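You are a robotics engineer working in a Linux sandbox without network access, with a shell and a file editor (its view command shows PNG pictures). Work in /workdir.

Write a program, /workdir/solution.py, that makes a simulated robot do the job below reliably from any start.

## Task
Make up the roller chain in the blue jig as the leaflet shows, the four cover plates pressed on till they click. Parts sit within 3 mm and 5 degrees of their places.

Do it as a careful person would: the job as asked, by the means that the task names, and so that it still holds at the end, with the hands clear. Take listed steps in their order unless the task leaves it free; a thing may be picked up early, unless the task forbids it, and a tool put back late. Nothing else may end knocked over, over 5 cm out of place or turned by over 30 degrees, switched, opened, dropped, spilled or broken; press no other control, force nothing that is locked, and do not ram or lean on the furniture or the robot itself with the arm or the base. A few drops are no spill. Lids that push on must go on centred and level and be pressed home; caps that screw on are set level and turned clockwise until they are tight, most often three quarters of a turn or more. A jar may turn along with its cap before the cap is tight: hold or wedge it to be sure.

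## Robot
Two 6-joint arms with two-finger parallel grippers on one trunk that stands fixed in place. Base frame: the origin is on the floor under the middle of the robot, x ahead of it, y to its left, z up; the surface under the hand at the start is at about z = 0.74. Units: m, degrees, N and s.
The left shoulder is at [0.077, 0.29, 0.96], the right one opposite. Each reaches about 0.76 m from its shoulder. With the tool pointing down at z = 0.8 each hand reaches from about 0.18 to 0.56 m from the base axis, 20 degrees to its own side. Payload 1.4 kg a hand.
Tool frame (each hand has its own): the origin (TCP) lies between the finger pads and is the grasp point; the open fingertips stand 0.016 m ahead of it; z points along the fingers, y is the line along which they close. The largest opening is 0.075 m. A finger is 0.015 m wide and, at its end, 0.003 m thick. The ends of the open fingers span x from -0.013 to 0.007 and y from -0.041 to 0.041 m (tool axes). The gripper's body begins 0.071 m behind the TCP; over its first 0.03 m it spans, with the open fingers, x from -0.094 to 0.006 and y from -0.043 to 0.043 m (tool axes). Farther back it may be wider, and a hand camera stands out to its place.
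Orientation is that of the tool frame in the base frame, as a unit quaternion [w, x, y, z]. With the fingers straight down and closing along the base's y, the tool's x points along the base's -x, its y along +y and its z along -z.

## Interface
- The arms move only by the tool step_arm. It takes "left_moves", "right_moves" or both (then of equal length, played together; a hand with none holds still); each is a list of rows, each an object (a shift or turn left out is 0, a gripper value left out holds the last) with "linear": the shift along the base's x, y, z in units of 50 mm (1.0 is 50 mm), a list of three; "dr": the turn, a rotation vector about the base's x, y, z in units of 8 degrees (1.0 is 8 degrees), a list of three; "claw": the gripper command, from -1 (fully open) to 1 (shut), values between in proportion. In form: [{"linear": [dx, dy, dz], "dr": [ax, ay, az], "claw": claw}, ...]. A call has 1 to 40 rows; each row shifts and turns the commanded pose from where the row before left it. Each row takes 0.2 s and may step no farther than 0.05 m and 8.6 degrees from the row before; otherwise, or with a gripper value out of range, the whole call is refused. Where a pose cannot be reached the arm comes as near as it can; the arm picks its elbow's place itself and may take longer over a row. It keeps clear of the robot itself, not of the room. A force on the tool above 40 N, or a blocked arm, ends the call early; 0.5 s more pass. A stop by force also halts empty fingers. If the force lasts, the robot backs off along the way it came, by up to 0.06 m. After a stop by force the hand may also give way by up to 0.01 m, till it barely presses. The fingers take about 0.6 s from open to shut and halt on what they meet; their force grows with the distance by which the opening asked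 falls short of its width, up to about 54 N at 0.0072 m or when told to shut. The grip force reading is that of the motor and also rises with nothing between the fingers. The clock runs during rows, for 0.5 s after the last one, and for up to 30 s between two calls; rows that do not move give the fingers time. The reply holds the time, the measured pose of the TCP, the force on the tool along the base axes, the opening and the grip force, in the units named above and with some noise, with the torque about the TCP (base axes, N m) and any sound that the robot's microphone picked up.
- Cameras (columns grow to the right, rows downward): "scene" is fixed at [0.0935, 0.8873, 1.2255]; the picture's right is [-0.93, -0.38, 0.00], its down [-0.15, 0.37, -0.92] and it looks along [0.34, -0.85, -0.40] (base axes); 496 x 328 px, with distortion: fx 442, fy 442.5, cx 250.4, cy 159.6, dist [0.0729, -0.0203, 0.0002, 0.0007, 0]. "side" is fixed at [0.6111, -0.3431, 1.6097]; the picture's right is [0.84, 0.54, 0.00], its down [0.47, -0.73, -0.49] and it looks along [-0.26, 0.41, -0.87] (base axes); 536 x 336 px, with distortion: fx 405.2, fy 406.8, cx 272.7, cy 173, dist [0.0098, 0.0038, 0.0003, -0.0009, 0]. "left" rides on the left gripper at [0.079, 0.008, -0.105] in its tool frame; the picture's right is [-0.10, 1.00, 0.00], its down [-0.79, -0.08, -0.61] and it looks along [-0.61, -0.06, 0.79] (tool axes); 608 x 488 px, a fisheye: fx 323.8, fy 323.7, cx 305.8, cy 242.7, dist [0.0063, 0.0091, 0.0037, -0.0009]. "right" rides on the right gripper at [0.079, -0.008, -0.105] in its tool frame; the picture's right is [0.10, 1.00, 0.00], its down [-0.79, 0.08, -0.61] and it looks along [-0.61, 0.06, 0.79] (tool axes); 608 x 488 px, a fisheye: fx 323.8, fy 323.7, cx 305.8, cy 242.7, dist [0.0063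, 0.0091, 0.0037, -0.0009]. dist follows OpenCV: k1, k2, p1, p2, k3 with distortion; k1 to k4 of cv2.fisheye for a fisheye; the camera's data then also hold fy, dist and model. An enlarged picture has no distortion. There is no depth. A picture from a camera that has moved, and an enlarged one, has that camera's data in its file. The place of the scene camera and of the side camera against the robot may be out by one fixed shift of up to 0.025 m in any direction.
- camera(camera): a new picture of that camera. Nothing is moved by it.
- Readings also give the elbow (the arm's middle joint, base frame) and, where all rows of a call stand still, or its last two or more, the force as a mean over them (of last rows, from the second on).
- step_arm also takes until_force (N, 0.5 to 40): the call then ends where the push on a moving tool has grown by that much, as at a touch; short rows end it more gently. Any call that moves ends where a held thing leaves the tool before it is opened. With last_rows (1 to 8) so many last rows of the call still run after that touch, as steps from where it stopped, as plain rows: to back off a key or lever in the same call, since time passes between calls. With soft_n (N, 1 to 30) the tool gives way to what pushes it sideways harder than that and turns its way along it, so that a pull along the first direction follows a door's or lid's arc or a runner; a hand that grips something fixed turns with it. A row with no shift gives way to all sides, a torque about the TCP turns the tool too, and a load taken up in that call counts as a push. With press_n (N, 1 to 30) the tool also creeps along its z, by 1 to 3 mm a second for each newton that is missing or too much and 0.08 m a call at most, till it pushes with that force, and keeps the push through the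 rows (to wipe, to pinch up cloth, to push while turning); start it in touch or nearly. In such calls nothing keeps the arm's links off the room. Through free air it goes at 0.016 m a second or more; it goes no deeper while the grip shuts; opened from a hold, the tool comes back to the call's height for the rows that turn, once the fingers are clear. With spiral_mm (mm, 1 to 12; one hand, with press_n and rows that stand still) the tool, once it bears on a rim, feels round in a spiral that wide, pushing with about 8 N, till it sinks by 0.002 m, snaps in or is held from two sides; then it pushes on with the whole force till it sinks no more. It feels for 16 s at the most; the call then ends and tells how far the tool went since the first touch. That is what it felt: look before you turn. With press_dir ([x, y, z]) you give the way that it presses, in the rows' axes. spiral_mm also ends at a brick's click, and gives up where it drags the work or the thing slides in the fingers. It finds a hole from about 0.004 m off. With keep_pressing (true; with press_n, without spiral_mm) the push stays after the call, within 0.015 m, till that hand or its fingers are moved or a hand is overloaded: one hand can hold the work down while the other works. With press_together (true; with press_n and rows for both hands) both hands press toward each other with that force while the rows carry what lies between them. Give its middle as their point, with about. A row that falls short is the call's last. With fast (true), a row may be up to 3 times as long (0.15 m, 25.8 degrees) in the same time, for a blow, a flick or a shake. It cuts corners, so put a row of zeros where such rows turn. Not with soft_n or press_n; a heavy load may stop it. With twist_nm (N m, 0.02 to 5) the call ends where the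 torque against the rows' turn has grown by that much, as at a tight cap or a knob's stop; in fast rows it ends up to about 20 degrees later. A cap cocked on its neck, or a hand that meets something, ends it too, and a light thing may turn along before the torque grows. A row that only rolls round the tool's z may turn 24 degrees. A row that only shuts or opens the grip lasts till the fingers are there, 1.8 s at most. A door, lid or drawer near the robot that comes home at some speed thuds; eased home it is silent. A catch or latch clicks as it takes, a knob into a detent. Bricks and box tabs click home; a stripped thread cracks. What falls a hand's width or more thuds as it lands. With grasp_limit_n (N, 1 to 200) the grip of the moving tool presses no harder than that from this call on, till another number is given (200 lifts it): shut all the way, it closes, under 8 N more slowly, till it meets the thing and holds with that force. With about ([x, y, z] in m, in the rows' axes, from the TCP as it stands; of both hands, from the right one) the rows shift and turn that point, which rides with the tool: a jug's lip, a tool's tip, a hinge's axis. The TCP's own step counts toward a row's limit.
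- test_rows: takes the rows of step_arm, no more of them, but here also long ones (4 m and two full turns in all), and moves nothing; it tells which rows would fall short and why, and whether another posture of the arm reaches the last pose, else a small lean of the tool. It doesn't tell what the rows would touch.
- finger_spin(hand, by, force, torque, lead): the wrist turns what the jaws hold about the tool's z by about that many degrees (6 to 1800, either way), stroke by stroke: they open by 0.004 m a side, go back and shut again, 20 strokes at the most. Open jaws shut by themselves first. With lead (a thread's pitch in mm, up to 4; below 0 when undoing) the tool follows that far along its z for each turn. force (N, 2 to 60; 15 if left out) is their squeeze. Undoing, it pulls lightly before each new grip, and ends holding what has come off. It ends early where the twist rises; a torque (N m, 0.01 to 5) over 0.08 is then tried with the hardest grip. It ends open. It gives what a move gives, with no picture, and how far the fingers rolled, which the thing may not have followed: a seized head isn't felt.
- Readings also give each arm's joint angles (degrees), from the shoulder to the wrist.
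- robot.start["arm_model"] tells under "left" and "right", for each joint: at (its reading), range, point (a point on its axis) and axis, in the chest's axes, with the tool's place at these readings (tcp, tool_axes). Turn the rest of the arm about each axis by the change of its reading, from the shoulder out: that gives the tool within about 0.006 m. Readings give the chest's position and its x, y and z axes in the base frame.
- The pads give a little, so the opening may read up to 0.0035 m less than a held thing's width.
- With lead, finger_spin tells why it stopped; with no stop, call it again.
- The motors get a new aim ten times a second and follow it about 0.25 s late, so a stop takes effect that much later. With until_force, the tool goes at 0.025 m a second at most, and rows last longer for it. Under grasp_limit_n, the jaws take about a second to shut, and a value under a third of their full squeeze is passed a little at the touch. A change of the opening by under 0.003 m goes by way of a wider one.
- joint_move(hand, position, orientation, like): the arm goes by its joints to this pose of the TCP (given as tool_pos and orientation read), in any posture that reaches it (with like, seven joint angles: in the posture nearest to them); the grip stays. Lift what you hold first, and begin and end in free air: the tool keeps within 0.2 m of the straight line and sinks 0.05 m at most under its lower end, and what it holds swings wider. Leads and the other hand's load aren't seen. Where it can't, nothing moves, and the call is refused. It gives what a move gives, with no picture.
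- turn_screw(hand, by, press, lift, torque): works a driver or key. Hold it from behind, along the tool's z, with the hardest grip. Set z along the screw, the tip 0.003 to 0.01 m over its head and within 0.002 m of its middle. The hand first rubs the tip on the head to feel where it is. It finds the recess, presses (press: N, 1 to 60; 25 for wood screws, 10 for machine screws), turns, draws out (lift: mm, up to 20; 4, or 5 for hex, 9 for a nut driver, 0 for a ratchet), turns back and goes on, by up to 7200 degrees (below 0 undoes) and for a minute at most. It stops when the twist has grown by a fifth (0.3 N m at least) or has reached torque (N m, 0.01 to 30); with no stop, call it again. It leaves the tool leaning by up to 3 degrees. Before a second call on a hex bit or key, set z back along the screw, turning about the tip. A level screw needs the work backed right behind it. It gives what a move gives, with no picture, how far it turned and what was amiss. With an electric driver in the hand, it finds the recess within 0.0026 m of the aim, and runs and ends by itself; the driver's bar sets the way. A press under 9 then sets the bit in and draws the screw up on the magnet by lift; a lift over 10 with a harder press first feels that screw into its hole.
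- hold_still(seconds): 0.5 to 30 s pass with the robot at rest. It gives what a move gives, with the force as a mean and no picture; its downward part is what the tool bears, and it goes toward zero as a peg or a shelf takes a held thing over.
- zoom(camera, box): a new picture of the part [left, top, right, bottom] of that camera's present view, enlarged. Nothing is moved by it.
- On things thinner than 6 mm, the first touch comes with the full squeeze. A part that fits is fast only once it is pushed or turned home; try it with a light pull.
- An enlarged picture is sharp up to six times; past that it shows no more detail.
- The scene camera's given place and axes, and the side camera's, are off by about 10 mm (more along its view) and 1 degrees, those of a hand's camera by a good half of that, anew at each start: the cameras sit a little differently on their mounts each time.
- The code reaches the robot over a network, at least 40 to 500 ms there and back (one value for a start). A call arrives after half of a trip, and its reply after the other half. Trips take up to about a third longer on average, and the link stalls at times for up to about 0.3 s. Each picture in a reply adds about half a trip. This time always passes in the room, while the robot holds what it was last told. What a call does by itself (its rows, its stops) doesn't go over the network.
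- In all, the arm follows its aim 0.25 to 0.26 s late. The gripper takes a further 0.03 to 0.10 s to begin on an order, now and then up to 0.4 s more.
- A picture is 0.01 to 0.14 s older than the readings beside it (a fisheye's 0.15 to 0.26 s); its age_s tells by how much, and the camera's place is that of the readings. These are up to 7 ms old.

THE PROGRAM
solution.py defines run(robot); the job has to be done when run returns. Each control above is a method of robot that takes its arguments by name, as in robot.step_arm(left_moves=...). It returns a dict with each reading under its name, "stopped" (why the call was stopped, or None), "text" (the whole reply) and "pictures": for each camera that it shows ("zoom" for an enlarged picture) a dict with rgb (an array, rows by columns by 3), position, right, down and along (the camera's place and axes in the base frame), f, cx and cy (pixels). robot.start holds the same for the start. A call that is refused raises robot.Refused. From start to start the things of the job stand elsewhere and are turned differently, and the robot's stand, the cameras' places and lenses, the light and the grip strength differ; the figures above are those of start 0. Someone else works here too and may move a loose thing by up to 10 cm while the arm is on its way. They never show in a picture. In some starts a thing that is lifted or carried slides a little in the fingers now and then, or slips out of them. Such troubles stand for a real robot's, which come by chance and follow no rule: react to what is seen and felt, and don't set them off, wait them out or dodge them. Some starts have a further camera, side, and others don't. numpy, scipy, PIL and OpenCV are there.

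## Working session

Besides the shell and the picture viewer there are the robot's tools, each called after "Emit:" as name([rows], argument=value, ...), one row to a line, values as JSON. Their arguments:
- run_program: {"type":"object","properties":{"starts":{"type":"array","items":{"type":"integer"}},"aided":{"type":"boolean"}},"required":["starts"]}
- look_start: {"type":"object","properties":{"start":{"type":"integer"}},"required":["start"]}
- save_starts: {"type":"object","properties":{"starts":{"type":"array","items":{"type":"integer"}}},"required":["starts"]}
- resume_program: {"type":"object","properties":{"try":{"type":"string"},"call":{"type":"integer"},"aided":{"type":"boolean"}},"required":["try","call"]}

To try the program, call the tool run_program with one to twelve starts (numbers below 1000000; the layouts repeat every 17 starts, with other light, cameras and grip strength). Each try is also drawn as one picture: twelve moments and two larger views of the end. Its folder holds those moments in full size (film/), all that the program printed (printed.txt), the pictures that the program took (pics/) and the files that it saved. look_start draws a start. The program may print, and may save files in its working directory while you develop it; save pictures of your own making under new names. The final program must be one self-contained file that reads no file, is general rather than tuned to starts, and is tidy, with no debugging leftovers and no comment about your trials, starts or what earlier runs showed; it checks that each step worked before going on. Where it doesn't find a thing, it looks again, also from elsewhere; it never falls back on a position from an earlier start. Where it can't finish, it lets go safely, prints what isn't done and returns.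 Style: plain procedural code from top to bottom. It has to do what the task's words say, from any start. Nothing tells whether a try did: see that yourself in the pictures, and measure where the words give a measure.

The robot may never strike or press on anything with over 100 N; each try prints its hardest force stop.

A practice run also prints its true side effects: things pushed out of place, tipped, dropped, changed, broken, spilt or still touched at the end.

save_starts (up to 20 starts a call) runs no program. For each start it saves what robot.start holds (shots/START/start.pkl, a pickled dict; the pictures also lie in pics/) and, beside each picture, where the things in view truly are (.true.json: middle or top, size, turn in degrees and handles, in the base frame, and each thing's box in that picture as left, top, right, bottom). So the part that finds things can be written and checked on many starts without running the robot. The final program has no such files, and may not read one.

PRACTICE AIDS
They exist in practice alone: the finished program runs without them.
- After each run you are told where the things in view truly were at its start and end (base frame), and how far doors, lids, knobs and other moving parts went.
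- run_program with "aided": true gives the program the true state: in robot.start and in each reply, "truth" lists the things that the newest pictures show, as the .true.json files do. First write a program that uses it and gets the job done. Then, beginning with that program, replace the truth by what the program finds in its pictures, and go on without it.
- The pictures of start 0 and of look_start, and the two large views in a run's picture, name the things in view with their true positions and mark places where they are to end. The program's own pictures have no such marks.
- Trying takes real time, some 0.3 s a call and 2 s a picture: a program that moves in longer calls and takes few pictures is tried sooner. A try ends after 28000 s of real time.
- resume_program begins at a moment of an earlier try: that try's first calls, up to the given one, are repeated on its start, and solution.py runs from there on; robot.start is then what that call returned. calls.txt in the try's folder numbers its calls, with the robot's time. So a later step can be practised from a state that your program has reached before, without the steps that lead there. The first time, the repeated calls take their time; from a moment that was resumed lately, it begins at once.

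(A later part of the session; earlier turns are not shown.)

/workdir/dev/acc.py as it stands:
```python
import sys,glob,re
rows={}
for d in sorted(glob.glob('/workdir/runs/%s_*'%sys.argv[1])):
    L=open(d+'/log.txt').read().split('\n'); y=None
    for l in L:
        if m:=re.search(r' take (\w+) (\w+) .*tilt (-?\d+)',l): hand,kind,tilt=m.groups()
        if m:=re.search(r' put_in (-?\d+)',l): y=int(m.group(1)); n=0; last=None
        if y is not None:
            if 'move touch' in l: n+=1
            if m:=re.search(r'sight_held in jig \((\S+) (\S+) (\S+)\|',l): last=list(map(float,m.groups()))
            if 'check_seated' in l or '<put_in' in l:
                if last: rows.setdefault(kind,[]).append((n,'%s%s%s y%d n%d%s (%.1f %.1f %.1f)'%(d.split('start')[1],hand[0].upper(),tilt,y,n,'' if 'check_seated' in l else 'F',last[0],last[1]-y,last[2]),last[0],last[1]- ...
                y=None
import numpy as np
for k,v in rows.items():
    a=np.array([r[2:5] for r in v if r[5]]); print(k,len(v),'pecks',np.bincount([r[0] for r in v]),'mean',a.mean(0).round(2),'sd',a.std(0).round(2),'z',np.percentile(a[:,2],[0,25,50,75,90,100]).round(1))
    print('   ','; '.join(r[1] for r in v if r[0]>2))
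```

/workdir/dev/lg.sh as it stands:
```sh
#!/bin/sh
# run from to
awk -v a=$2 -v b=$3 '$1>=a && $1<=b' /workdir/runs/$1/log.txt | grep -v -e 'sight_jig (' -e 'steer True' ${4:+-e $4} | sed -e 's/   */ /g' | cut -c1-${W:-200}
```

```bash
cd /workdir && cat src/f_planning.py src/g_moving.py
```

```text
# ---------------------------------------------------------------- choosing grips
# A grip is the tool's pose in the part's frame. Parts go into the jig gripped by their two ends. One that can't be
# taken so, or not by a hand that reaches its place, is first set down somewhere handier.

OPEN = 75.
PAD = np.array([(-10, -22), (-10, 10), (-6, 16), (5, 16), (7, 10), (8, -22)])
GRIP_LEVELS = {PIN: (22., 31.), ROLLER: (18., 26.4), PLATE: (-2., 2.)}
GRIP_WIDTHS = {PIN: (42.3, 10.3), ROLLER: (58., 26.), PLATE: (58., 26.)}
JOINT_RANGES = np.array([(-170, 170), (-88, 118), (2, 175), (-88, 88), (-88, 88), (-118, 118)])
FULL_STRETCH, TRUNK_FRONT = 513., 168.
TILTS = (-25, -12, 5, 15, 25, 35, 45, 52, 57, 61)
FITS = ((22, 0., 1.), (11, 3., .5), (5, 9., .5))    # how much wider the fingers open, a cost, and how deep they go
DETOUR = 40.


def pad_pose(tilt, tips, contact):
    """The tool with its lowest point at the height `tips`, and the pads centred on the origin at the height `contact`."""
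    T = hand_pose([0, 0, 0], 0, tilt)
    pad = apply(T, np.c_[PAD[:, 0], 0 * PAD[:, 0], PAD[:, 1]])
    pad[:, 2] -= (lowest := pad[:, 2].min())
    level = contact - tips
    ends = [a[0] + (b[0] - a[0]) * (level - a[2]) / (b[2] - a[2])
            for a, b in zip(pad, np.roll(pad, -1, 0)) if (a[2] > level) != (b[2] > level)]
    return at(-np.mean(ends), 0, tips - lowest) @ T


def end_grips(kind, on_table):
    """Grips that close on an upright part's two ends; a plate that lies on the table is taken with the very tips."""
    flat = kind == PLATE and on_table
    levels, width = (0., 2.5) if flat else GRIP_LEVELS[kind], GRIP_WIDTHS[kind][0]
    return [dict(tool=at(0, 0, 0, flip) @ pad_pose(tilt, *levels), width=width, opening=min(OPEN, width + 22), tilt=tilt,
                 on_floor=flat, cost=0.) for tilt in range(5, 50, 5) for flip in (0, 180)]


def pinches(kind):
    """Where the fingers can close on a part: the point between them, their direction, the width and a cost."""
    (length, across), top = GRIP_WIDTHS[kind], GRIP_LEVELS[kind][1]
    found = []
    for z in (top, top + 4.5) if kind == PIN else (top,):
        found += [((0, 0, z), rot([0, 0, skew])[1], length, abs(skew) / 4) for skew in (-12, 0, 12)]
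        found += [((0, end, z), rot([0, 0, skew])[0], across, 3.) for end in (-16, 16)
                  for skew in (range(0, 180, 30) if kind == PIN else (-18, 0, 18))]
    if kind != PLATE:
        found += [((0, 0, 2.2), (0, 1, 0), 58., 0.)]
    if kind == ROLLER:
        found += [((0, 0, HEIGHT[kind] / 2), (0, 0, 1), HEIGHT[kind], 2.)]
    return found


def pinches_cleanly(kind, grip):
    """Whether nothing of the part meets the closing fingers before the pinch does."""
    x, y, z = apply(inv(grip['tool']), hull(kind)).T
    swept = (grip['width'] / 2 + 2 < abs(y)) & (abs(y) < grip['opening'] / 2 + 8)
    return not (swept & (z < 19) & (x < 11) & (x > -9 - .85 * (16 - z))).any()


def all_grips(thing):
    """Grips on a part in any pose, as deep as the floor under it allows."""
    kind, T = thing['kind'], thing['pose']
    floor, deepest = apply(T, hull(kind))[:, 2].min(), 4. if kind == PLATE else 8.5
    if kind == PLATE and not on_table(thing) and not astray(thing):
        return end_grips(kind, False)
    grips = []
    for (point, direction, width, cost), side, tilt, (play, dearer, most) in product(pinches(kind), (1, -1), TILTS, FITS):
        y = side * T[:3, :3] @ direction
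        if abs(y[2]) > .6:
            continue
        x = unit(np.cross(y, UP))
        frame, opening = pose(np.c_[x, y, np.cross(x, y)], apply(T, point)), min(OPEN, width + play)
        bulk = hand_bulk(opening)
        heights = apply(frame @ pad_pose(tilt, -deepest, 0), bulk)[:, 2] - floor - np.where(bulk[:, 2] < -60, 3, 2 * (kind != PLATE))
        depth = min(most * deepest, deepest + heights.min())
        grip = dict(tool=inv(T) @ frame @ pad_pose(tilt, -max(depth, 1), 0), width=width, opening=opening, tilt=tilt,
                    on_floor=kind == PLATE and depth < deepest + .5 + heights.min() < depth + 1,
                    cost=cost + .8 * (deepest - depth) + dearer)
        if depth > (1.2 if kind == PLATE else 2.5) and pinches_cleanly(kind, grip):
            grips.append(grip)
    return grips


@cache
def hand_bulk(opening):
    """Points on the fingers, the gripper's body, the camera and the wrist, in the tool's frame."""
    body = [(x, y, z) for x in (-94, -60, -25, 11) for y in (-50, -25, 0, 25, 50) for z in (-62, -100)]
    camera = [(x, y, z) for x, z in ((50, -90), (68, -114), (90, -96), (107, -119)) for y in (-22, 0, 22)]
    wrist = [(-43 + x, y, z) for x, y in ((-42, 0), (42, 0), (0, -42), (0, 42)) for z in (-140, -200)]
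    return np.vstack([*finger_bulk(opening), body, camera, wrist])


def leaflet_span(things):
    """How far the leaflet may reach to either side: it ends before any part that stands in line with it."""
    beside = np.array([thing['pose'][1, 3] for thing in things if thing['pose'][0, 3] > LEAFLET_FOOT - 20])
    return max([-310, *(beside[beside < 0] + 55)]), min([310, *(beside[beside > 0] - 55)])


def clearance(points, solids, span):
    """The least room that points coming down from above have to parts and the leaflet."""
    x, y, z = points.T
    rooms = [np.maximum(LEAFLET_FOOT + LEAFLET_LEAN * z - x, np.maximum(span[0] - y, y - span[1]))]
    if len(solids):
        beside = norm(points[:, None, :2] - solids[:, :2], axis=-1) - solids[:, 2]
        rooms.append(np.maximum(beside, z[:, None] - solids[:, 4]))
    return min(room.min() for room in rooms)


def strain(hand, T, grip, solids, span):
    """How awkward it is to work with this grip on a part at T; infinite where it can't be done."""
    tool = T @ grip['tool']
    if arm(hand['name'], inv(hand['origin']) @ tool)[3] > FULL_STRETCH + 45:
        return np.inf
    reading = reading_for(hand, tool, 1)
    (joints, _, _, stretch), above = arm(hand['name'], reading), arm(hand['name'], raised(reading, 50))[0]
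    play = min(np.minimum(angles - JOINT_RANGES[:, 0], JOINT_RANGES[:, 1] - angles).min() + spare
               for angles, spare in ((joints, 0), (above, 5)))
    if stretch > FULL_STRETCH or play < 6:
        return np.inf
    bulk = hand_bulk(grip['opening'])
    points = apply(tool, bulk)
    x, y, z = points.T
    floor = np.where((abs(x) < 33) & (abs(y) < 183), np.where(abs(abs(y) - 144) < 12, 16, JIG_TOP), -5)
    room = min(clearance(points, solids[norm(solids[:, :2] - T[:2, 3], axis=1) < 210], span),
               (z - np.maximum(floor, 0) + 3)[bulk[:, 2] < -60].min())
    ahead = apply(reading, bulk)[:, 0].min() - TRUNK_FRONT
    if room < -.5 or (z - floor).min() < -1 or ahead < 0:
        return np.inf
    return (np.maximum(0, [(stretch - 478) / 8, (25 - play) / 6, (11 - room) / 2, (30 - ahead) / 10]) ** 2).sum()


def pick_costs(hands, thing, grips, things):
    """For each hand and each grip, the cost of taking or leaving a part where it is."""
    solids, span = bulk_of(things, but=thing), leaflet_span(things + [thing])
    return np.array([[strain(hand, thing['pose'], grip, solids, span) + ((grip['tilt'] - 12) / 16) ** 2 + grip['cost']
                      + 3 * sum(name == hand['name'] and abs(tilt - grip['tilt']) < 8 for name, tilt in thing.get('failed', []))
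                      for grip in grips] for hand in hands])


def place_costs(hands, kind, y, things):
    """For each hand and each end grip, the cost of putting a part into the jig; it goes in either way round."""
    solids, span = bulk_of([thing for thing in things if not thing['placed']]), leaflet_span(things)
    T = at(0, y, SEAT[kind] + LET_GO[kind])
    return np.repeat([[strain(hand, T, grip, solids, span) for grip in end_grips(kind, False)[::2]] for hand in hands], 2, 1)


def on_table(thing):
    return thing['pose'][2, 3] < REST_TOP / 2


def direct_plan(hands, thing, placing, things):
    """The cheapest way to take a part straight to a place with these costs: cost, hand, grip."""
    grips = end_grips(thing['kind'], on_table(thing))
    costs = pick_costs(hands, thing, grips, things) + placing
    i, j = np.unravel_index(costs.argmin(), costs.shape)
    return costs[i, j], hands[i], grips[j]


def free_spots(things):
    solids, chosen = bulk_of(things), []
    spots = np.array([(x, y) for x in range(-150, 91, 15) for y in range(-110, 311, 20) if abs(x) > 70 or y > 230])
    room = (norm(spots[:, None] - solids[:, :2], axis=-1) - solids[:, 2]).min(1, initial=200)
    for spot in spots[np.argsort(-room)][:(room > 40).sum()]:
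        if len(chosen) < 16 and all(norm(spot - other) > 55 for other in chosen):
            chosen.append(spot)
    return chosen


def releases(kind, grip):
    """The poses in which a part in this grip may be let go over the origin, with the hand at yaw 0, and their costs.

    One that leans by less than 30 degrees falls upright; else it has to lie on its side."""
    level = tilt_of(grip['tool']) if kind == PIN else (tilt_of(grip['tool']) + 90) % 180 - 90
    for tilt in sorted({round(tilt) for tilt in (np.clip(level, -25, 61), np.clip(level, -15, 40), grip['tilt'])}):
        T = rested(kind, (hand_pose([0, 0, 0], 0, tilt) @ inv(grip['tool']))[:3, :3], 0, 0)
        drop, lean = max(0, -apply(T @ grip['tool'], finger_bulk(0)[0])[:, 2].min()), lean_of(kind, T)
        if lean < 30:
            yield raised(T, drop), drop + (lean / 9) ** 2
        elif kind != PLATE and abs(lean - LYING_ROLL[kind]) < 20 and abs(T[2, 1]) < .3:
            yield raised(T, drop), drop + 3 * DETOUR


def settled(kind, T):
    """Where a part that is let go at T comes to rest."""
    return at(*T[:2, 3], 0, yaw_of(T)) if lean_of(kind, T) < 40 else T


def onward_cost(hands, thing, placing, things):
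    """What is left to do for a part that has been set down. One on its side is best stood up near a shoulder, its top toward it."""
    if not astray(thing):
        return min(direct_plan(hands, thing, placing, things)[0], 2 * DETOUR)
    costs = []
    for hand in hands:
        way = (apply(hand['origin'], SHOULDER[hand['name']]) - middle_of(thing))[:2]
        facing = unit(way) @ unit(thing['pose'][:2, 2])
        costs.append(30 * (1 - (facing if thing['kind'] == PIN else abs(facing))) + (max(0, norm(way) - 330) / 30) ** 2)
    return min(costs)


def set_downs(hand, grip, release, near, things):
    """The free poses on the table for a part in this grip, each with its cost; `release` is such a pose at the origin."""
    solids, span = bulk_of(things), leaflet_span(things)
    poses = [at(*spot, 0, yaw) @ release for spot in free_spots(things) for yaw in range(-100, 101, 20)]
    return [(strain(hand, P, grip, solids, span) + norm(P[:2, 3] - near[:2]) / 200 + (P[0, 3] < -130), P) for P in poses]


def handy_spot(hand, things):
    """The nearest pose on the table in which the hand can leave what it holds."""
    grip = dict(tool=inv(hand['hold']), tilt=20, opening=min(OPEN, hand['width'] + 8))
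    upright = at(0, 0, 0, yaw_of(hand_pose([0, 0, 0], 0, 0) @ hand['hold']))
    release = min(releases(hand['held']['kind'], grip), key=lambda option: option[1], default=[upright])[0]
    return min(set_downs(hand, grip, release, tool(hand)[:2, 3], things), key=lambda option: option[0])[1]


def detour_plan(hands, thing, placing, things):
    """The cheapest way to move a part to a free spot from which it goes on best: cost, hand, grip, spot."""
    kind, others, grips = thing['kind'], [other for other in things if other is not thing], all_grips(thing)
    options = []
    for hand, costs in zip(hands, pick_costs(hands, thing, grips, things)):
        takes = sorted(((cost + more, grip, T) for cost, grip in zip(costs, grips) if cost < np.inf
                        for T, more in releases(kind, grip)), key=lambda take: take[0])
        for cost, grip, T in takes[:8] + [take for take in takes[8:] if lean_of(kind, take[2]) > 40][:2]:
            options += [(cost + more, hand, grip, P) for more, P in set_downs(hand, grip, T, middle_of(thing), others)]
    best, onward = (np.inf, None, None, None), {}
    for cost, hand, grip, P in sorted(options, key=lambda option: option[0]):
        if cost >= best[0]:
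            break
        there = dict(kind=kind, pose=settled(kind, P), placed=False)
        key = *(middle_of(there) // 25), yaw_of(P) % (360 if astray(there) else 180) // 15
        if key not in onward:
            onward[key] = onward_cost(hands, there, placing, others)
        if cost + onward[key] < best[0]:
            best = cost + onward[key], hand, grip, P
    return best


def next_move(hands, kind, places, later, things):
    """Shares the loose parts of a kind among the places; gives the part, place, hand, grip and any spot on the way.

    A part that has gone astray is set right first."""
    placing = [place_costs(hands, kind, y, things) for y in places + later]
    for thing in filter(astray, things):
        cost, *way = detour_plan(hands, thing, np.min(placing, 0) if thing['kind'] == kind else 0, things)
        if cost < np.inf:
            return thing, None, *way
    parts = [thing for thing in things if thing['kind'] == kind and not thing['placed'] and not astray(thing)]
    picking = [pick_costs(hands, part, end_grips(kind, on_table(part)), things) for part in parts]
    costs = np.array([[min((pick + place).min(), DETOUR) for place in placing] for pick in picking]).reshape(-1, len(placing))
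    costs[:, :len(places)] -= 1000
    pairs = [(i, j) for i, j in zip(*linear_sum_assignment(costs)) if j < len(places)]
    for i, j in sorted(pairs, key=lambda pair: costs[pair]):
        cost, hand, grip = direct_plan(hands, parts[i], placing[j], things)
        if cost > DETOUR and (detour := detour_plan(hands, parts[i], placing[j], things))[0] < cost:
            return parts[i], places[j], *detour[1:]
        if cost < np.inf:
            return parts[i], places[j], hand, grip, None
    return None


# ---------------------------------------------------------------- moving and looking

STILL = np.zeros(6)
SLACK = np.array([.15, .4, .28, .24, .2, .12])
STIFFNESS = 1000 * np.array([100, 100, 100, 50, 50, 50])
TRAVEL_HEIGHT = 100.
FINE = (8, 5, 3, 2, 1.5, 1.2, 1.2)
VIEWS = (((350, 130, 980), -10, 22), ((480, 280, 940), 0, 25), ((380, 300, 940), 0, 5), ((320, 90, 920), -20, 0),
         ((470, 80, 910), -15, 25), ((440, 400, 920), 15, 15), ((300, 260, 900), 0, -5), ((580, 300, 890), 0, 35))


def tool(hand):
    return true_tool(hand, hand['reading'])


def send(robot, hand, steps, opening=None):
    """Plays steps, given in the base's axes, on one hand."""
    claw = {} if opening is None else {'claw': 1 - 2 * opening / OPEN}
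    rows = [{'linear': (step[:3] / 50).tolist(), 'dr': (step[3:] / 8).tolist(), **claw} for step in steps]
    for first in range(0, len(rows), 40):
        reply = robot.step_arm(**{hand['name'] + '_moves': rows[first:first + 40]})
        hand.update(reading=tool_reading(reply, hand['name']), width=1000 * reply[hand['name'] + '_gripper_width'],
                    bearing=reply[hand['name'] + '_contact_force'][2])
        hand['clicked'] |= bool(re.search(r'heard:.*(snap|click)', reply['text']))
        if reply['stopped']:
            break
    return reply


def within_reach(hand, reading):
    """A reading drawn in toward the shoulder as far as the arm needs."""
    for _ in range(4):
        excess = max(0, arm(hand['name'], reading)[3] - FULL_STRETCH)
        reading = at(*excess * unit((SHOULDER[hand['name']] - reading[:3, 3]) * [1, 1, 0])) @ reading
    return reading


def bent(hand, reading, angles):
    """A reading with each joint turned on by an angle."""
    _, points, axes, _ = arm(hand['name'], reading)
    for i in reversed(range(6)):
        reading = nudged(reading, np.r_[0, 0, 0, angles[i] * axes[i]], points[i])
    return reading


def pushed(hand, T, force):
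    """What to aim at so that a tool that is held up at T bears straight down with this force: the joints give like springs."""
    reading = reading_for(hand, T)
    _, points, axes, _ = arm(hand['name'], reading)
    levers = np.cross(axes, reading[:3, 3] - points)[:, 2]
    return true_tool(hand, bent(hand, reading, -np.degrees(force * levers / STIFFNESS)))


def rows_to(start, goal, pace):
    whole = gap(start, goal)
    rows = int(max(norm(whole[:3]) / pace, norm(whole[3:]) / 7)) + 1
    return [nudged(start, whole * (k + 1) / rows) for k in range(rows)]


def move(robot, hand, poses, opening=None, pace=35., touch=False):
    """Leads the tool through poses in the world, with a short rest at each.

    A joint starts to turn only once its command is ahead of it by its slack, so each leg begins by taking that up.
    What a move that is to touch something falls short is remembered, and taken back by the next move."""
    goals = [hand['reading']] + [within_reach(hand, reading_for(hand, T)) for T in poses]
    joints = [arm(hand['name'], goal)[0] for goal in goals]
    path = [bent(hand, goals[0], hand['slack'])]
    for start, goal, turn in zip(goals, goals[1:], np.diff(joints, axis=0)):
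        slack = SLACK * np.clip(turn / .25, -1, 1)
        path += rows_to(path[-1], bent(hand, start, slack), 15.)
        path += [bent(hand, within_reach(hand, P), slack) for P in rows_to(start, goal, pace) + [goal]]
    reply = send(robot, hand, [gap(a, b) for a, b in zip(path, path[1:])], opening)
    short = joints[-1] - arm(hand['name'], hand['reading'])[0]
    hand['slack'] = slack + short if touch or blocked(hand, poses[-1]) else np.clip(slack + short / 2, -2 * SLACK, 2 * SLACK)
    if reply['stopped']:
        hand['slack'] = np.zeros(6)
    return reply


def blocked(hand, T):
    """Whether the tool has come to bear on something above T."""
    return hand['bearing'] > 4 and tool(hand)[2, 3] > T[2, 3] + 2


def miss(step):
    """How much a step matters to a part: its height less than the rest."""
    return norm(step * [1, 1, .45, .4, .4, .5])


def steer(robot, hand, T, tolerance=.8, tries=6):
    """The joints stick and sag: corrects the move till the tool has come to T."""
    for _ in range(tries):
        if miss(gap(tool(hand), T)) < tolerance:
            return True
        if move(robot, hand, [T], pace=15.)['stopped'] or blocked(hand, T):
            break
    return miss(gap(tool(hand), T)) < tolerance


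def travel(robot, hand, T, opening=None):
    """Goes up, across above all the parts, and down to T. It keeps in front of the leaflet, and carries parts beside the chain."""
    here = tool(hand)
    up, over = [raised(P, max(0, TRAVEL_HEIGHT - P[2, 3])) for P in (here, T)]
    lanes = [min(P[0, 3], 70) for P in (up, over)]
    if hand['held']:
        behind = any(P[0, 3] > 30 and abs(P[1, 3]) < 200 for P in (up, over))
        lanes = [62, 62] if behind else [min(x, -70) for x in lanes]
    sideways = hand['found_jig'] and abs(up[1, 3] - over[1, 3]) > 25
    out, back = [at((x - P[0, 3]) * sideways, 0, 0) @ P for x, P in zip(lanes, (up, over))]
    middle = hand_pose((out[:3, 3] + back[:3, 3]) / 2, (yaw_of(up) + yaw_of(over)) / 2, (tilt_of(up) + tilt_of(over)) / 2)
    path = [up, out] + [middle] * int(abs(yaw_of(up) - yaw_of(over)) > 90) + [back, over, T]
    return move(robot, hand, [P for before, P in zip([here] + path, path) if miss(gap(before, P)) > 1e-3] or [T], opening)


def mirrored(hand, place, yaw, tilt):
    """The world's pose for one that is given for the left hand in the base's frame."""
    side = 1 if hand['name'] == 'left' else -1
    return true_tool(hand, hand_pose(np.array(place) * [1, side, 1], yaw * side, tilt))


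def park(robot, hand):
    """Takes a hand out of the other's way; False if it doesn't get there. An arm that is held up first moves off its trunk."""
    T = mirrored(hand, (280, 400, 940), 0, 0)
    for attempt in range(4):
        if norm(gap(tool(hand), T)[:3]) < 40:
            return True
        if attempt:
            here = tool(hand)
            move(robot, hand, [hand_pose(here[:3, 3] + [30, 0, 10], yaw_of(here), tilt_of(here) / 2)], pace=15.)
        travel(robot, hand, T)
    return norm(gap(tool(hand), T)[:3]) < 40


def take_picture(robot, hand, point=None, half=135):
    """A picture of the hand's camera: the whole, or an enlarged one round a point. It is taken anew if the arm hadn't come to rest."""
    for _ in range(3):
        if point is None:
            raw = robot.camera(camera=hand['name'])['pictures'][hand['name']]
        else:
            uv = pixels(hand['lens'], apply(inv(tool(hand) @ hand['mount']), point))
            u, v = np.clip(uv, half, np.array(hand['lens']['rgb'].shape[1::-1]) - half).tolist()
            raw = robot.zoom(camera=hand['name'], box=[u - half, v - half, u + half, v + half])['pictures']['zoom']
        picture = hand_picture(hand, raw)
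        if norm(gap(hand['reading'], picture['reading'])[:3]) < .8:
            break
        hand['reading'] = picture['reading']
    return picture


def jig_picture(robot, hand, point, things):
    """An enlarged picture round a point of the jig, and the jig's pose in it; a whole picture helps if the jig isn't recognised."""
    picture = take_picture(robot, hand, point)
    if (jig := sight_jig(hand, picture, things)) is None:
        sight_jig(hand, take_picture(robot, hand), things)
        picture = take_picture(robot, hand, point)
        jig = sight_jig(hand, picture, things)
    return picture, np.eye(4) if jig is None else jig


def refit(picture, thing, things, spread, guesses=()):
    """Corrects a thing's pose by an enlarged picture, trying other guesses if it fits badly; False if it isn't seen there."""
    def best_from(poses):
        return max((fit_part(picture, thing['kind'], T, spread, FINE[first:], solids) for T in poses for first in (0, 2)),
                   key=lambda result: result['score'])

    solids = bulk_of(things, but=thing)
    result = best_from([thing['pose']])
    if result['score'] < .68:
        result = best_from([thing['pose'], result['pose'], *guesses])
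    if result['score'] > .45:
        thing.update(pose=result['pose'], score=result['even'])
    return result['score'] > .45


def count(kind, things):
    return sum(thing['kind'] == kind for thing in things)


def look(robot, hand, things, lost=None):
    """Looks round from where the hand is, and brings the hand's errors and the list of things up to date.

    A part of the kind `lost` that isn't found upright is sought in every pose; enlarged pictures check the likeliest finds."""
    picture = take_picture(robot, hand)
    hand['found_jig'] = hand['found_jig'] or place_jig_roughly(hand, picture)
    if not hand['found_jig']:
        return
    if hand['held']:
        mask(picture, apply(inv(hand['mount']) @ hand['hold'], hull(hand['held']['kind']) * [1.3, 1.15, 1.1]))
    sight_jig(hand, picture, things)
    known = count(lost, things)
    update_map(picture, things)
    if lost and count(lost, things) <= known:
        for part in [part for part in find_fallen(picture, lost, things, tool(hand)[:2, 3]) if part['score'] > .42][:3]:
            close = take_picture(robot, hand, middle_of(part), np.clip(22000 / norm(eye_in(picture, part['pose'])), 55, 135))
            if refit(close, part, things, sigmas(3, 3, 3, 8, 8, 8)) and part['score'] > .55 and believable(close, part, things):
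                note_seating(close, part, things)
                things.append(part)
                break


def seek(robot, hand, kind, points, things):
    """Looks down on one point of the table after the other till a lost part is found."""
    known = count(kind, things)
    for point in points:
        out = unit((point - apply(hand['origin'], SHOULDER[hand['name']]))[:2])
        x, y = point[:2] - 35 * out
        travel(robot, hand, hand_pose([min(x, 80), y, 125], np.degrees(np.arctan2(out[1], out[0])), 12), OPEN)
        look(robot, hand, things, kind)
        if count(kind, things) > known:
            break


def survey(robot, hands, things, views, lost=None):
    """Looks the table over with one hand after the other; if a kind is sought, only till one more of it is found."""
    known = count(lost, things)
    for hand, other in zip(hands, hands[::-1]):
        for view in views:
            if count(lost, things) > known or not park(robot, other):
                return
            travel(robot, hand, mirrored(hand, *view), OPEN)
            look(robot, hand, things, lost)
```

```bash
cd /workdir && cat src/h_handling.py src/i_job.py; cat dev/dbg.py dev/drop.py
```

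```text
# ---------------------------------------------------------------- handling the parts
# A part that is in a hand is not in the list of things: it is the hand's 'held', and 'hold' is its pose in the tool's frame.

ENTERED = {PIN: 1.8, ROLLER: 3., PLATE: 1.7}
WIGGLES = (((-1.5, 0), (0, -1.5), (0, 0)), ((1.5, 0), (0, 1.5), (0, 0)))


def holding(hand):
    return hand['held'] is not None and hand['width'] > 4


def take(robot, hand, thing, grip, things):
    """Picks up a loose part; False if it isn't where it was or the fingers don't get it."""
    planned = thing['pose']
    travel(robot, hand, raised(planned @ grip['tool'], 50), grip['opening'])
    look(robot, hand, things)
    reach = apply(thing['pose'] @ grip['tool'], hand_bulk(grip['opening']))
    if (not listed(thing, things) or miss(gap(planned, thing['pose'])) > 12
            or clearance(reach, bulk_of(things, but=thing), leaflet_span(things)) < -3):
        return False
    spread, low = sigmas(2, 2, 2, *[3 if astray(thing) else 1] * 2, 2), 3 * grip['on_floor']
    for height in (25, low + 1, low, low):
        steer(robot, hand, raised(thing['pose'] @ grip['tool'], height), 1.8 if height > 10 else 1.)
        picture = take_picture(robot, hand, middle_of(thing))
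        if share_seen(picture, thing, things) > .35 and not refit(picture, thing, things, spread):
            move(robot, hand, [raised(tool(hand), 30)], pace=15.)
            forget(things, thing)
            return False
        if miss(gap(tool(hand), raised(thing['pose'] @ grip['tool'], low))) < 1.3:
            break
    if miss(gap(tool(hand), raised(thing['pose'] @ grip['tool'], low))) > 4:
        return False
    if grip['on_floor']:
        rest = thing['pose'] @ grip['tool']
        move(robot, hand, [rest, pushed(hand, rest, .8)], pace=2.5, touch=True)
    send(robot, hand, [STILL] * 4, 0.)
    if abs(hand['width'] - grip['width'] + 1.5) > 4:
        send(robot, hand, [STILL] * 4, grip['opening'])
        return False
    forget(things, thing)
    hand.update(held=thing, hold=inv(tool(hand)) @ thing['pose'], clicked=False)
    return True


def sight_held(robot, hand, things):
    """Measures the held part against the hand and against the jig. Gives the jig's pose as seen; None if the part isn't seen."""
    if not holding(hand):
        return None
    thing = hand['held']
    thing['pose'] = tool(hand) @ hand['hold']
    picture = take_picture(robot, hand, middle_of(thing) - [0, 0, 8])
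    slides = [tool(hand) @ nudged(hand['hold'], np.array([x, 0, z, 0, turn, 0]), np.array([0, 0, 8]))
              for x in (-5, 0, 5) for z in (0, 6) for turn in (-14, 0, 14)]
    if not refit(picture, thing, things, sigmas(2, 2, 2, 3, 3, 3), slides):
        return None
    hand['hold'] = hand['mount'] @ inv(picture['pose']) @ thing['pose']
    jig = sight_jig(hand, picture, things + [thing])
    return np.eye(4) if jig is None else jig


def let_go(robot, hand):
    send(robot, hand, [STILL] * 3, min(OPEN, hand['width'] + 8))
    hand['held'] = None
    move(robot, hand, [raised(tool(hand), 30)], pace=15.)


def engage(robot, hand, seat, things):
    """Lines the held part up by sight and lowers it till it has entered its seat. Gives the jig's pose as seen, or None.

    A part that catches on the rim is moved round a little under a light push, then lifted and lined up anew."""
    def tool_at(height):
        return jig @ raised(seat, height - seat[2, 3]) @ inv(hand['hold'])

    def offset():
        return gap(seat, inv(jig) @ tool(hand) @ hand['hold'])

    entry, jig = ENTRY[hand['held']['kind']], np.eye(4)
    entered = entry - ENTERED[hand['held']['kind']] - seat[2, 3]
    travel(robot, hand, tool_at(entry + 18))
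    if (jig := sight_held(robot, hand, things)) is None:
        return None
    for _ in range(8):
        steer(robot, hand, tool_at(entry + 3), 1.2, 3)
        if (jig := sight_held(robot, hand, things)) is None:
            return None
        steer(robot, hand, tool_at(entry + 2.5), .75, 6)
        rim = tool_at(entry - 3)
        push = pushed(hand, rim, .8)
        for poses in ([rim, push], *([at(x, y, 0) @ push for x, y in shifts] for shifts in WIGGLES)):
            move(robot, hand, poses, pace=2.5, touch=True)
            if offset()[2] < entered + .7:
                if (jig := sight_held(robot, hand, things)) is None:
                    return None
                if (depth := entered - offset()[2]) > 0 and norm(offset()[:2]) < min(2.5 + depth, 5):
                    return jig
    return None


def put_in(robot, hand, y, things):
    """Sets the held part into its place in the jig; False if it didn't get there. One that sticks on the pins is pushed down."""
    thing, kind = hand['held'], hand['held']['kind']
    seat = same_way(seat_of(kind, y, things), hand_pose([0, 0, 0], 0, 0) @ hand['hold'])
    jig = engage(robot, hand, seat, things)
    if jig is None:
        return False
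    if kind == ROLLER:
        steer(robot, hand, jig @ raised(seat, LET_GO[kind]) @ inv(hand['hold']), 1.3, 3)
    let_go(robot, hand)
    thing.update(pose=raised(seat, 1.5 * (kind == PLATE)), clicked=hand['clicked'])
    things.append(thing)
    if check_seated(robot, hand, thing, things):
        return True
    if kind != PIN and listed(thing, things) and norm(gap(thing['pose'], seat)[:2]) < 4 and lean_of(kind, thing['pose']) < 12:
        press(robot, hand, thing, [2.], things)
        return check_seated(robot, hand, thing, things)
    return False


def check_seated(robot, hand, thing, things):
    """Measures a part that should lie in the jig, and marks whether it does; one that isn't there at all is forgotten."""
    picture, jig = jig_picture(robot, hand, middle_of(thing), things)
    picture['pose'], thing['placed'] = inv(jig) @ picture['pose'], False
    guesses = [raised(nearest_seat(thing, things), z) for z in (0, 4, 9, 15)]
    if refit(picture, thing, things, sigmas(1.5, 1.5, 2, 3, 3, 3), guesses):
        note_seating(picture, thing, things)
    else:
        forget(things, thing)
    return thing['placed']


def inspect(robot, hands, things):
    """Checks the parts that lie uppermost in the jig; one that has gone is sought nearby."""
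    chain = sorted((thing for thing in things if thing['placed']), key=lambda thing: -thing['pose'][1, 3])
    for thing in chain:
        if any(apart(thing, cover) < 40 and SEAT[cover['kind']] > SEAT[thing['kind']] for cover in chain):
            continue
        hand, touch = press_plan(hands, thing, things)
        if park(robot, hands[hand is hands[0]]):
            travel(robot, hand, raised(touch, 45), OPEN)
            if not check_seated(robot, hand, thing, things) and not listed(thing, things):
                seek(robot, hand, thing['kind'], [middle_of(thing)], things)


def put_down(robot, hand, spot, things):
    """Sets the held part down on a spot; False if something else has come to stand there, or the part is lost."""
    thing = hand['held']
    travel(robot, hand, raised(spot, 50) @ inv(hand['hold']))
    if not holding(hand):
        return False
    look(robot, hand, things)
    if any(apart(other, dict(thing, pose=spot)) < 40 for other in things):
        return False
    steer(robot, hand, raised(spot, 15) @ inv(hand['hold']), 2., 2)
    sight_held(robot, hand, things)
    if not holding(hand):
        return False
    steer(robot, hand, raised(spot, 4) @ inv(hand['hold']), 1.5, 3)
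    rest = spot @ inv(hand['hold'])
    move(robot, hand, [rest, pushed(hand, rest, .8)], pace=2.5, touch=True)
    let_go(robot, hand)
    thing.update(pose=settled(thing['kind'], spot), failed=thing.get('failed', []))
    things.append(thing)
    return True


def press_plan(hands, thing, things):
    """The hand that best presses on the middle of a part in the jig, and the pose at which its shut fingertips touch it."""
    top, solids = at(*thing['pose'][:2, 3], thing['pose'][2, 3] + HEIGHT[thing['kind']]), bulk_of(loose(things, thing))
    _, hand, tilt = min(((strain(hand, top, dict(tool=pad_pose(tilt, 0, .3), opening=0.), solids, leaflet_span(things))
                          + ((tilt - 8) / 16) ** 2, hand, tilt) for hand in hands if hand['found_jig']
                         for tilt in range(0, 50, 5)),
                        key=lambda option: option[0])
    return hand, top @ pad_pose(tilt, 0, .3)


def loose(things, but=None):
    return [thing for thing in things if not thing['placed'] and thing is not but]


def press(robot, hand, thing, forces, things):
    """Presses on a part with the shut fingertips, with one force after the other till it clicks."""
    touch = press_plan([hand], thing, things)[1]
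    hand['clicked'] = False
    travel(robot, hand, raised(touch, 30), 0.)
    touch = jig_picture(robot, hand, middle_of(thing), things)[1] @ touch
    if steer(robot, hand, raised(touch, 5), 1.2) or miss(gap(tool(hand), raised(touch, 5))) < 3:
        move(robot, hand, [raised(touch, -1)], pace=2.5, touch=True)
        for force in forces:
            if move(robot, hand, [pushed(hand, touch, force)], pace=4., touch=True)['stopped'] or hand['clicked']:
                break
    move(robot, hand, [raised(touch, 5), raised(touch, 30)], pace=10.)
    send(robot, hand, [STILL] * 3, 60.)
    thing['clicked'] = thing.get('clicked', False) or hand['clicked']


# ---------------------------------------------------------------- the job

STEPS = ((PIN, POCKETS, ()), (ROLLER, (-64., 0., 64.), (-128., 128.)), (ROLLER, (-128., 128.), ()), (PLATE, POCKETS, ()))


def move_part(robot, hands, plan, things):
    """Takes a part to its place, or to a spot on the way there; False if that went wrong.

    After a mishap the part is set down again or sought where it has fallen, and the chain is checked."""
    thing, y, hand, grip, spot = plan
    kind, known = thing['kind'], count(thing['kind'], things)
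    if not park(robot, hands[hand is hands[0]]):
        return False
    from_jig = on_jig(thing)
    taken = take(robot, hand, thing, grip, things)
    start = middle_of(thing)
    done = taken and (put_in(robot, hand, y, things) if spot is None else put_down(robot, hand, spot, things))
    if not done:
        thing.setdefault('failed', []).append((hand['name'], grip['tilt']))
        free_hand(robot, hand, things)
    if not done and count(kind, things) < known:
        stop = tool(hand)[:3, 3]
        seek(robot, hand, kind, [stop, (start + stop) / 2, start][:1 + 2 * (norm((stop - start)[:2]) > 60)], things)
    if from_jig or (taken and not done):
        inspect(robot, hands, things)
    return done


def free_hand(robot, hand, things):
    """Leaves what a hand holds on the table."""
    for _ in range(4):
        if holding(hand):
            put_down(robot, hand, handy_spot(hand, things), things)
    if hand['held']:
        print('A %s slipped out of the %s hand.' % (hand['held']['kind'], hand['name']))
        hand['held'] = None


def lay_parts(robot, hands, things):
    """Lays all parts into the jig in the leaflet's order; False if it has to give up."""
    setbacks = searches = 0
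    while setbacks < 16 and searches < 4:
        to_do = [(kind, empty, list(later)) for kind, places, later in STEPS if (empty := empty_places(kind, places, things))]
        if not to_do:
            return True
        kind, places, later = to_do[0]
        ready = [hand for hand in hands if hand['found_jig']]
        plan = ready and next_move(ready, kind, places, later, things)
        if not plan:
            searches += 1
            survey(robot, hands, things, VIEWS, kind)
        elif move_part(robot, hands, plan, things) and plan[-1] is None:
            setbacks = searches = 0
        else:
            setbacks += 1
    return False


def press_home(robot, hands, plate, things):
    """Presses a plate, harder each time, till it has clicked and is seen to lie on the roller links."""
    hand = press_plan(hands, plate, things)[0]
    for forces in ((4, 6, 9), (6, 9, 13), (9, 13, 18)):
        if not park(robot, hands[hand is hands[0]]):
            break
        press(robot, hand, plate, forces, things)
        if not check_seated(robot, hand, plate, things):
            break
        if plate['clicked'] and plate['pose'][2, 3] < SEAT[PLATE] + 1.8:
            return True
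    return False


def make_chain(robot, hands, things):
    """Lays the parts and presses the plates; a plate that comes off meanwhile is laid again."""
    for _ in range(3):
        if not lay_parts(robot, hands, things):
            return
        plates = sorted((thing for thing in things if thing['placed'] and thing['kind'] == PLATE), key=lambda plate: -plate['pose'][1, 3])
        for plate in plates:
            plate['home'] = plate.get('home') or press_home(robot, hands, plate, things)
        if all(plate['placed'] for plate in plates):
            return


def run(robot):
    hands, things = [new_hand(name, robot.start) for name in HANDS], []
    for hand in hands:
        fit_mount(hand, hand['lens'])
    try:
        survey(robot, hands, things, VIEWS[:3])
        make_chain(robot, hands, things)
    except robot.Refused as refusal:
        print('The robot refused a call: %s' % refusal)
    for hand in sorted(hands, key=holding, reverse=True):
        free_hand(robot, hand, things)
        park(robot, hand)
    for kind, places in PLACES.items():
        for y in empty_places(kind, places, things):
            print('Not done: no %s at %.0f mm from the middle of the jig.' % (kind, y))
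    for plate in things:
        if plate['kind'] == PLATE and plate['placed'] and not plate.get('home'):
            print('Not done: the cover plate at %.0f mm from the middle of the jig is not pressed home.' % plate['pose'][1, 3])


# ================================================================ development hooks
import time as _time, pickle as _pickle, sys as _sys
np.set_printoptions(suppress=True,linewidth=200,precision=1,floatmode='fixed',sign=' ')
_S=dict(n=0,t=0,depth=0,robot=None,pic=None,ims=[],last=None,hands=None,things=None)
_out=open('log.txt','w')
def _log(*a): print('%4d %6.1f'%(_S['n'],_S['t']),'  '*_S['depth'],*a,file=_out,flush=True)
def _p(T): return '(%.1f %.1f %.1f|%.1f %.1f %.1f)'%(*T[:3,3],*turn_of(at(0,0,0,-yaw_of(T))@T)[:2],yaw_of(T))
class _Robot:
    def __init__(s,r): s.r=r; s.start=r.start; s.Refused=r.Refused
    def __getattr__(s,k):
        def f(**kw):
            rep=getattr(s.r,k)(**kw); _S['n']+=1; _S['t']=rep.get('time',_S['t'])
            odd=[l for l in rep.get('text','').split('\n') if l and 'joints allow' not in l and not l.startswith('stopped') and not any(l.startswith(x) for x in ('time','left_','right_','chest','pic','It is shown'))]
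            if k=='step_arm':
                h='left' if 'left_moves' in kw else 'right'; extra={a:b for a,b in kw.items() if 'moves' not in a}
                if rep['stopped'] or extra or any(w in rep['text'] for w in ('click','thud','sound','heard')): _log('!!',extra,rep['stopped'],odd,'F',rep[h+'_contact_force'],'w',rep[h+'_gripper_width'])
            return rep
        return f
def _wrap(name,before=None,after=None):
    f=globals()[name]
    def g(*a,**k):
        if before: _log(name,before(*a,**k)); _S['depth']+=1
        r=f(*a,**k)
        if before: _S['depth']-=1
        if after:
            m=after(r,*a,**k)
            if m is not None: _log('<'+name,m)
        return r
    globals()[name]=g
def _dots(p,T,E,col):
    if 'im' not in p: p['im']=np.ascontiguousarray(p['rgb'][...,::-1]).copy(); p['n']=_S['n']
    if len(E):
        for q in project(p,T,E)[0]:
            if abs(q).max()<5000: cv2.circle(p['im'],tuple(np.round(q*16).astype(int).tolist()),12,col,-1,cv2.LINE_AA,4)
    cv2.imwrite('o%04d.jpg'%p['n'],p['im'],[cv2.IMWRITE_JPEG_QUALITY,80])
_fit=fit
def fit(*a,**k):
    r=_fit(*a,**k); _S.setdefault('sc',[]).append(r['score']); return r
def _scores(): s=_S.get('sc',[]); _S['sc']=[]; return ' '.join('%.2f'%x for x in s[-4:])
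def _after_refit(r,p,thing,things,*a,**k):
    T=thing['pose']; _dots(p,T,visible(p,T,part_edges(thing['kind'],eye_in(p,T)),bulk_of([t for t in things if t is not thing])),(0,255,0) if r else (0,0,255))
    return '%s %s %s'%(r,_p(T),_scores())
def _after_jig(r,hand,p,things):
    if r is not None: _dots(p,r,visible(p,r,jig_edges(eye_in(p,r)),bulk_of(things)),(0,200,255))
    return '%s %s'%(None if r is None else _p(r),_scores())
def _map(things): return ' '.join('%s%s(%d,%d,%d)'%(t['kind'][0],'~'*bool(astray(t)),*t['pose'][:3,3]) for t in sorted(things,key=lambda t:t['kind']))
def _quiet(f):
    def g(r,*a,**k):
        m=f(r,*a,**k); return m if (r is None or r is False or _S['depth']<=1 and not _S.get('held')) else (_S.__setitem__('note',_S.get('note','')+' '+m[-4:]),None)[1]
    return g
_wrap('refit',None,_quiet(_after_refit)); _wrap('sight_jig',None,_quiet(_after_jig))
_sh=sight_held
def sight_held(*a):
    _S['held']=True; _S['note']=''; r=_sh(*a); _S['held']=False; return r
_wrap('steer',None,lambda r,robot,hand,T,*a,**k:'%s miss %s'%(r,gap(tool(hand),T)))
_wrap('move',None,lambda r,robot,hand,poses,*a,**k:('touch miss %s F %s'%(gap(tool(hand),poses[-1]),r[hand['name']+'_contact_force'])) if k.get('touch') else None)
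_wrap('update_map',None,lambda r,p,things:(_scores(),_map([t for t in things if not t['placed']]))[1])
_wrap('survey',lambda *a:''); _wrap('inspect',lambda *a:'')
_wrap('take',lambda robot,hand,thing,grip,things:'%s %s %s tilt %d width %d'%(hand['name'],thing['kind'],_p(thing['pose']),grip['tilt'],grip['width']),lambda r,robot,hand,*a:'%s width %.1f'%(r,hand['width']))
def _h(hand): return '(%.1f %.1f %.1f|%.1f)'%(*hand['hold'][:3,3],np.degrees(np.arctan2(hand['hold'][0,2],-hand['hold'][2,2])))
_wrap('sight_held',None,lambda r,robot,hand,things:'None width %.1f'%hand['width'] if r is None else 'in jig %s hold %s%s'%(_p(inv(r)@tool(hand)@hand['hold']),_h(hand),_S['note']))
_wrap('put_in',lambda robot,hand,y,things:'%d'%y,lambda r,*a:'%s'%r)
_wrap('put_down',lambda robot,hand,spot,things:_p(spot),lambda r,*a:'%s'%r)
_wrap('press',lambda robot,hand,thing,force,things:'%s %s'%(hand['name'],force),lambda r,robot,hand,*a:'%s'%hand['clicked'])
_wrap('check_seated',lambda *a:'',lambda r,robot,hand,thing,*a:'%s %s %s'%(r,_p(thing['pose']),_S.pop('note','')[-10:]))
_wrap('seek',lambda robot,hand,kind,points,things:'%s %s'%(kind,np.array(points)[:,:2].ravel()))
_wrap('find_fallen',None,lambda r,*a:' '.join('%.2f(%d,%d,%d l%d)'%(f['score'],*middle_of(f),lean_of(f['kind'],f['pose'])) for f in r[:3]))
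_tp=take_picture
def take_picture(robot,hand,*a):
    n,r=_S['n'],hand['reading']; p=_tp(robot,hand,*a)
    if _S['n']>n+1: _log('UNSETTLED',gap(r,hand['reading']))
    return p
_nm=next_move
def next_move(hands,kind,places,later,things):
    _pickle.dump(dict(hands=[{k:v for k,v in h.items() if k!='lens'} for h in hands],lens=[{k:v for k,v in h['lens'].items() if k!='rgb'} for h in hands],things=things),open('state%04d.pkl'%_S['n'],'wb'))
    return _nm(hands,kind,places,later,things)
_run=run
def run(robot):
    t0=_time.time(); _run(_Robot(robot)); print('calls',_S['n'],'sim',_S['t'],'real %.0f'%(_time.time()-t0),'cpu %.0f'%_time.process_time())

# ---- practice drops: opens the fingers somewhere on a carry
_D=dict(rng=None,armed=False,left=3)
_send=send
def send(robot, hand, steps, opening=None):
    if _D['rng'] is None: _D['rng']=np.random.default_rng(int(abs(hand['reading'][:3,3]).sum()*1000)%99991)
    if _D['armed'] and holding(hand) and len(steps)>8:
        _D['armed']=False; r=_D['rng']; n=len(steps)
        if _D['left'] and r.random()<.3:
            _D['left']-=1
            k=int(n*r.uniform(.6,1.)) if r.random()<.7 else int(n*r.uniform(.25,.6))
            claws=[1.]*k+[1-2*min(OPEN,hand['width']+7)/OPEN]*3
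            st=list(steps[:k+1])+[STILL]*2
            rows=[{'linear': (s[:3] / 50).tolist(), 'dr': (s[3:] / 8).tolist(),'claw':c} for s,c in zip(st,claws)]
            for first in range(0,len(rows),40): reply=robot.step_arm(**{hand['name']+'_moves':rows[first:first+40]})
            hand['reading']=tool_reading(reply,hand['name']); _log('DROP',hand['held']['kind'],_p(tool(hand)@hand['hold']))
            _send(robot,hand,[STILL]*2,OPEN)
            reply=_send(robot,hand,[STILL]*1,OPEN); hand['width']=0.
            return dict(reply,stopped='dropped')
    return _send(robot,hand,steps,opening)
_take2=take
def take(*a):
    r=_take2(*a); _D['armed']=r; return r
```

```bash
cd /workdir && grep -h UNSETTLED runs/024*/log.txt | sed 's/.*\[//; s/\]//' | python3 -c "
import sys,numpy as np
a=np.array([[float(x) for x in l.split()] for l in sys.stdin])
n=np.linalg.norm(a[:,:3],axis=1)
print(len(a),np.percentile(n,[5,25,50,75,90,99,100]))
print(np.histogram(n,[0,.8,1,1.5,2,3,5,10,30,1000]))
"; W=150 dev/lg.sh 024_start10 0 70 | head -70; python3 dev/acc.py 024
```

```text
694 [ 0.80622577  0.92195445  1.12249722  1.47648231  2.04889725  2.60531595
 23.85393049]
(array([ 25, 221, 276,  95,  74,   1,   1,   1,   0]), array([0.0e+00, 8.0e-01, 1.0e+00, 1.5e+00, 2.0e+00, 3.0e+00, 5.0e+00,
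       1.0e+01, 3.0e+01, 1.0e+03]))
 0 0.0 survey 
 4 5.2 UNSETTLED [ 0.3 -0.3 0.7 0.1 -0.0 -0.1]
 4 5.2 <update_map p(-9,236,1) p(-98,239,1) p(-154,141,2) r(-163,-182,0) r(-74,68,1) r(-160,-15,1) r(87,17,0)
 7 11.3 UNSETTLED [ 0.5 0.2 0.9 0.1 0.0 -0.1]
 7 11.3 <update_map p(-9,236,1) p(-98,239,1) p(-154,141,2) p(31,315,0) r(-163,-182,0) r(-73,69,0) r(-160,-15,1) r(87,18,0) r(136,299,0)
 9 16.0 <update_map p(-9,236,1) p(-98,241,3) p(-151,142,0) p(31,315,0) r(-163,-182,0) r(-73,69,0) r(-160,-15,1) r(87,18,0) r(136,299,0)
 12 24.2 <update_map c(-153,-277,16) c(-94,-283,16) p(-9,236,1) p(-98,241,3) p(-151,142,0) p(31,315,0) r(-166,-179,3) r(-73,69,0) r(-160,-15,1) r(87,1
 15 30.0 UNSETTLED [ 0.7 0.4 0.9 -0.0 -0.2 -0.1]
 15 30.0 <update_map c(-153,-277,16) c(-94,-283,16) c(-35,-289,14) c(22,-296,14) p(-9,236,1) p(-98,241,3) p(-151,142,0) p(31,315,0) r(-166,-179,3) r(-
 19 34.6 UNSETTLED [-0.2 0.7 -0.3 -0.0 0.1 0.1]
 19 34.6 <update_map c(-151,-276,15) c(-92,-283,15) c(-35,-289,14) c(22,-296,14) p(-9,236,1) p(-98,241,3) p(-151,142,0) p(31,315,0) r(-164,-179,1) r(-
 20 40.6 take left pin link (-9.6 236.5 1.6|-0.1 -0.0 -172.6) tilt 10 width 42
 22 44.2 <update_map c(-151,-276,15) c(-92,-283,15) c(-35,-289,14) c(22,-296,14) p(-9,236,1) p(-98,241,3) p(-151,142,0) p(31,315,0) r(-164,-179,1) r(-
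 25 47.7 UNSETTLED [ 0.4 0.3 0.7 0.0 -0.0 -0.1]
 25 47.7 <refit True (-10.1 236.4 1.5|-0.4 -0.4 -172.3) 0.75 0.75
 29 53.0 <refit True (-9.9 236.2 1.9|-0.3 -0.5 -172.5) 0.76 0.76
 30 55.4 <take True width 40.8
 30 55.4 put_in 96
 32 60.6 <sight_held in jig (1.1 96.6 21.5|-0.0 0.2 -179.7) hold (4.2 -0.1 40.6|-9.8) 0.83 0.38
 35 65.6 <steer False miss [-1.6 1.1 -3.7 0.1 0.4 0.1]
 36 65.6 <sight_held in jig (2.1 95.7 16.4|0.1 0.5 -180.0) hold (4.2 -0.1 40.6|-9.7) 0.83 0.53
 41 74.7 <move touch miss [-1.4 0.3 -1.3 0.0 0.3 -0.1] F [2.6, -0.1, 1.0]
 42 74.7 <sight_held in jig (0.6 96.1 5.5|0.0 0.1 179.9) hold (4.2 -0.1 40.7|-9.8) 0.72 0.53
 44 78.6 check_seated 
 45 78.6 <check_seated True (0.3 96.5 6.1|0.0 0.0 -180.0) 0.54 0.75
 45 78.6 <put_in True
 45 78.6 take left pin link (-98.1 241.1 3.1|0.2 0.3 -5.2) tilt 15 width 42
 47 83.1 <update_map c(-151,-276,15) c(-92,-283,15) c(-35,-289,14) c(22,-296,14) p(-95,240,0) p(-150,143,0) p(31,315,0) r(-164,-179,1) r(-72,69,0) r(-
 50 88.8 <refit True (-95.4 241.7 0.5|0.4 0.1 -5.5) 0.72 0.72
 52 90.9 <refit True (-95.8 241.2 0.0|0.2 0.4 -5.7) 0.71 0.71
 53 93.2 <take True width 40.9
 53 93.2 put_in 32
 55 98.0 <sight_held in jig (-2.3 32.3 24.3|0.3 0.2 0.4) hold (6.2 0.1 40.2|-15.1) 0.83 0.37
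 57 100.2 <sight_held in jig (-0.1 32.0 14.4|0.2 -0.4 0.2) hold (6.3 0.1 40.1|-15.1) 0.79 0.37
 59 105.0 <move touch miss [-1.2 0.6 -1.2 0.1 0.2 0.2] F [1.2, -0.8, 2.2]
 61 105.0 UNSETTLED [ 0.5 0.3 0.6 0.1 -0.0 -0.1]
 61 105.0 <sight_held in jig (0.2 32.2 6.1|0.2 0.1 -0.2) hold (6.3 0.1 40.2|-15.0) 0.71 0.37
 63 109.2 check_seated 
 64 109.2 <check_seated True (0.1 32.2 6.1|0.0 0.0 -0.5) 0.47 0.70
 64 109.2 <put_in True
 64 109.2 take left pin link (-150.9 143.7 -0.5|-0.1 -0.2 75.0) tilt 25 width 42
 67 116.1 UNSETTLED [-2.2 -0.2 0.3 0.1 0.1 0.0]
 67 116.1 <update_map c(-151,-276,15) c(-92,-283,15) c(-35,-289,14) c(22,-296,14) p(-151,143,-1) p(31,315,0) r(-164,-179,1) r(-73,69,0) r(-159,-13,0) 
pin 48 pecks [ 0 40  4  1  3] mean [-0.2   0.17  6.38] sd [0.47 0.47 0.43] z [5.5 6.1 6.4 6.6 6.8 7.8]
    10L35 y-96 n4 (0.6 0.1 7.8); 12L20 y96 n4 (-0.8 0.6 6.4); 7R20 y32 n4 (-0.6 0.2 6.6); 8L40 y-32 n3 (0.1 0.1 6.6)
roller 59 pecks [ 0 52  3  3  1] mean [-0.88  0.22 39.99] sd [0.46 0.56 1.31] z [36.4 39.2 39.9 41.  41.6 42.5]
    10L35 y-64 n3 (-0.6 -0.5 41.0); 13L15 y128 n3 (0.1 -0.1 42.1); 26L10 y64 n4 (-0.8 0.8 41.5); 5R40 y-64 n3 (-0.7 -0.2 41.9)
cover 47 pecks [ 0 44  2  0  0  0  1] mean [ 0.17  0.15 41.61] sd [0.82 0.4  1.17] z [39.1 40.8 41.7 42.6 43.  43.8]
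    12R40 y96 n6 (0.8 0.1 43.0)
```

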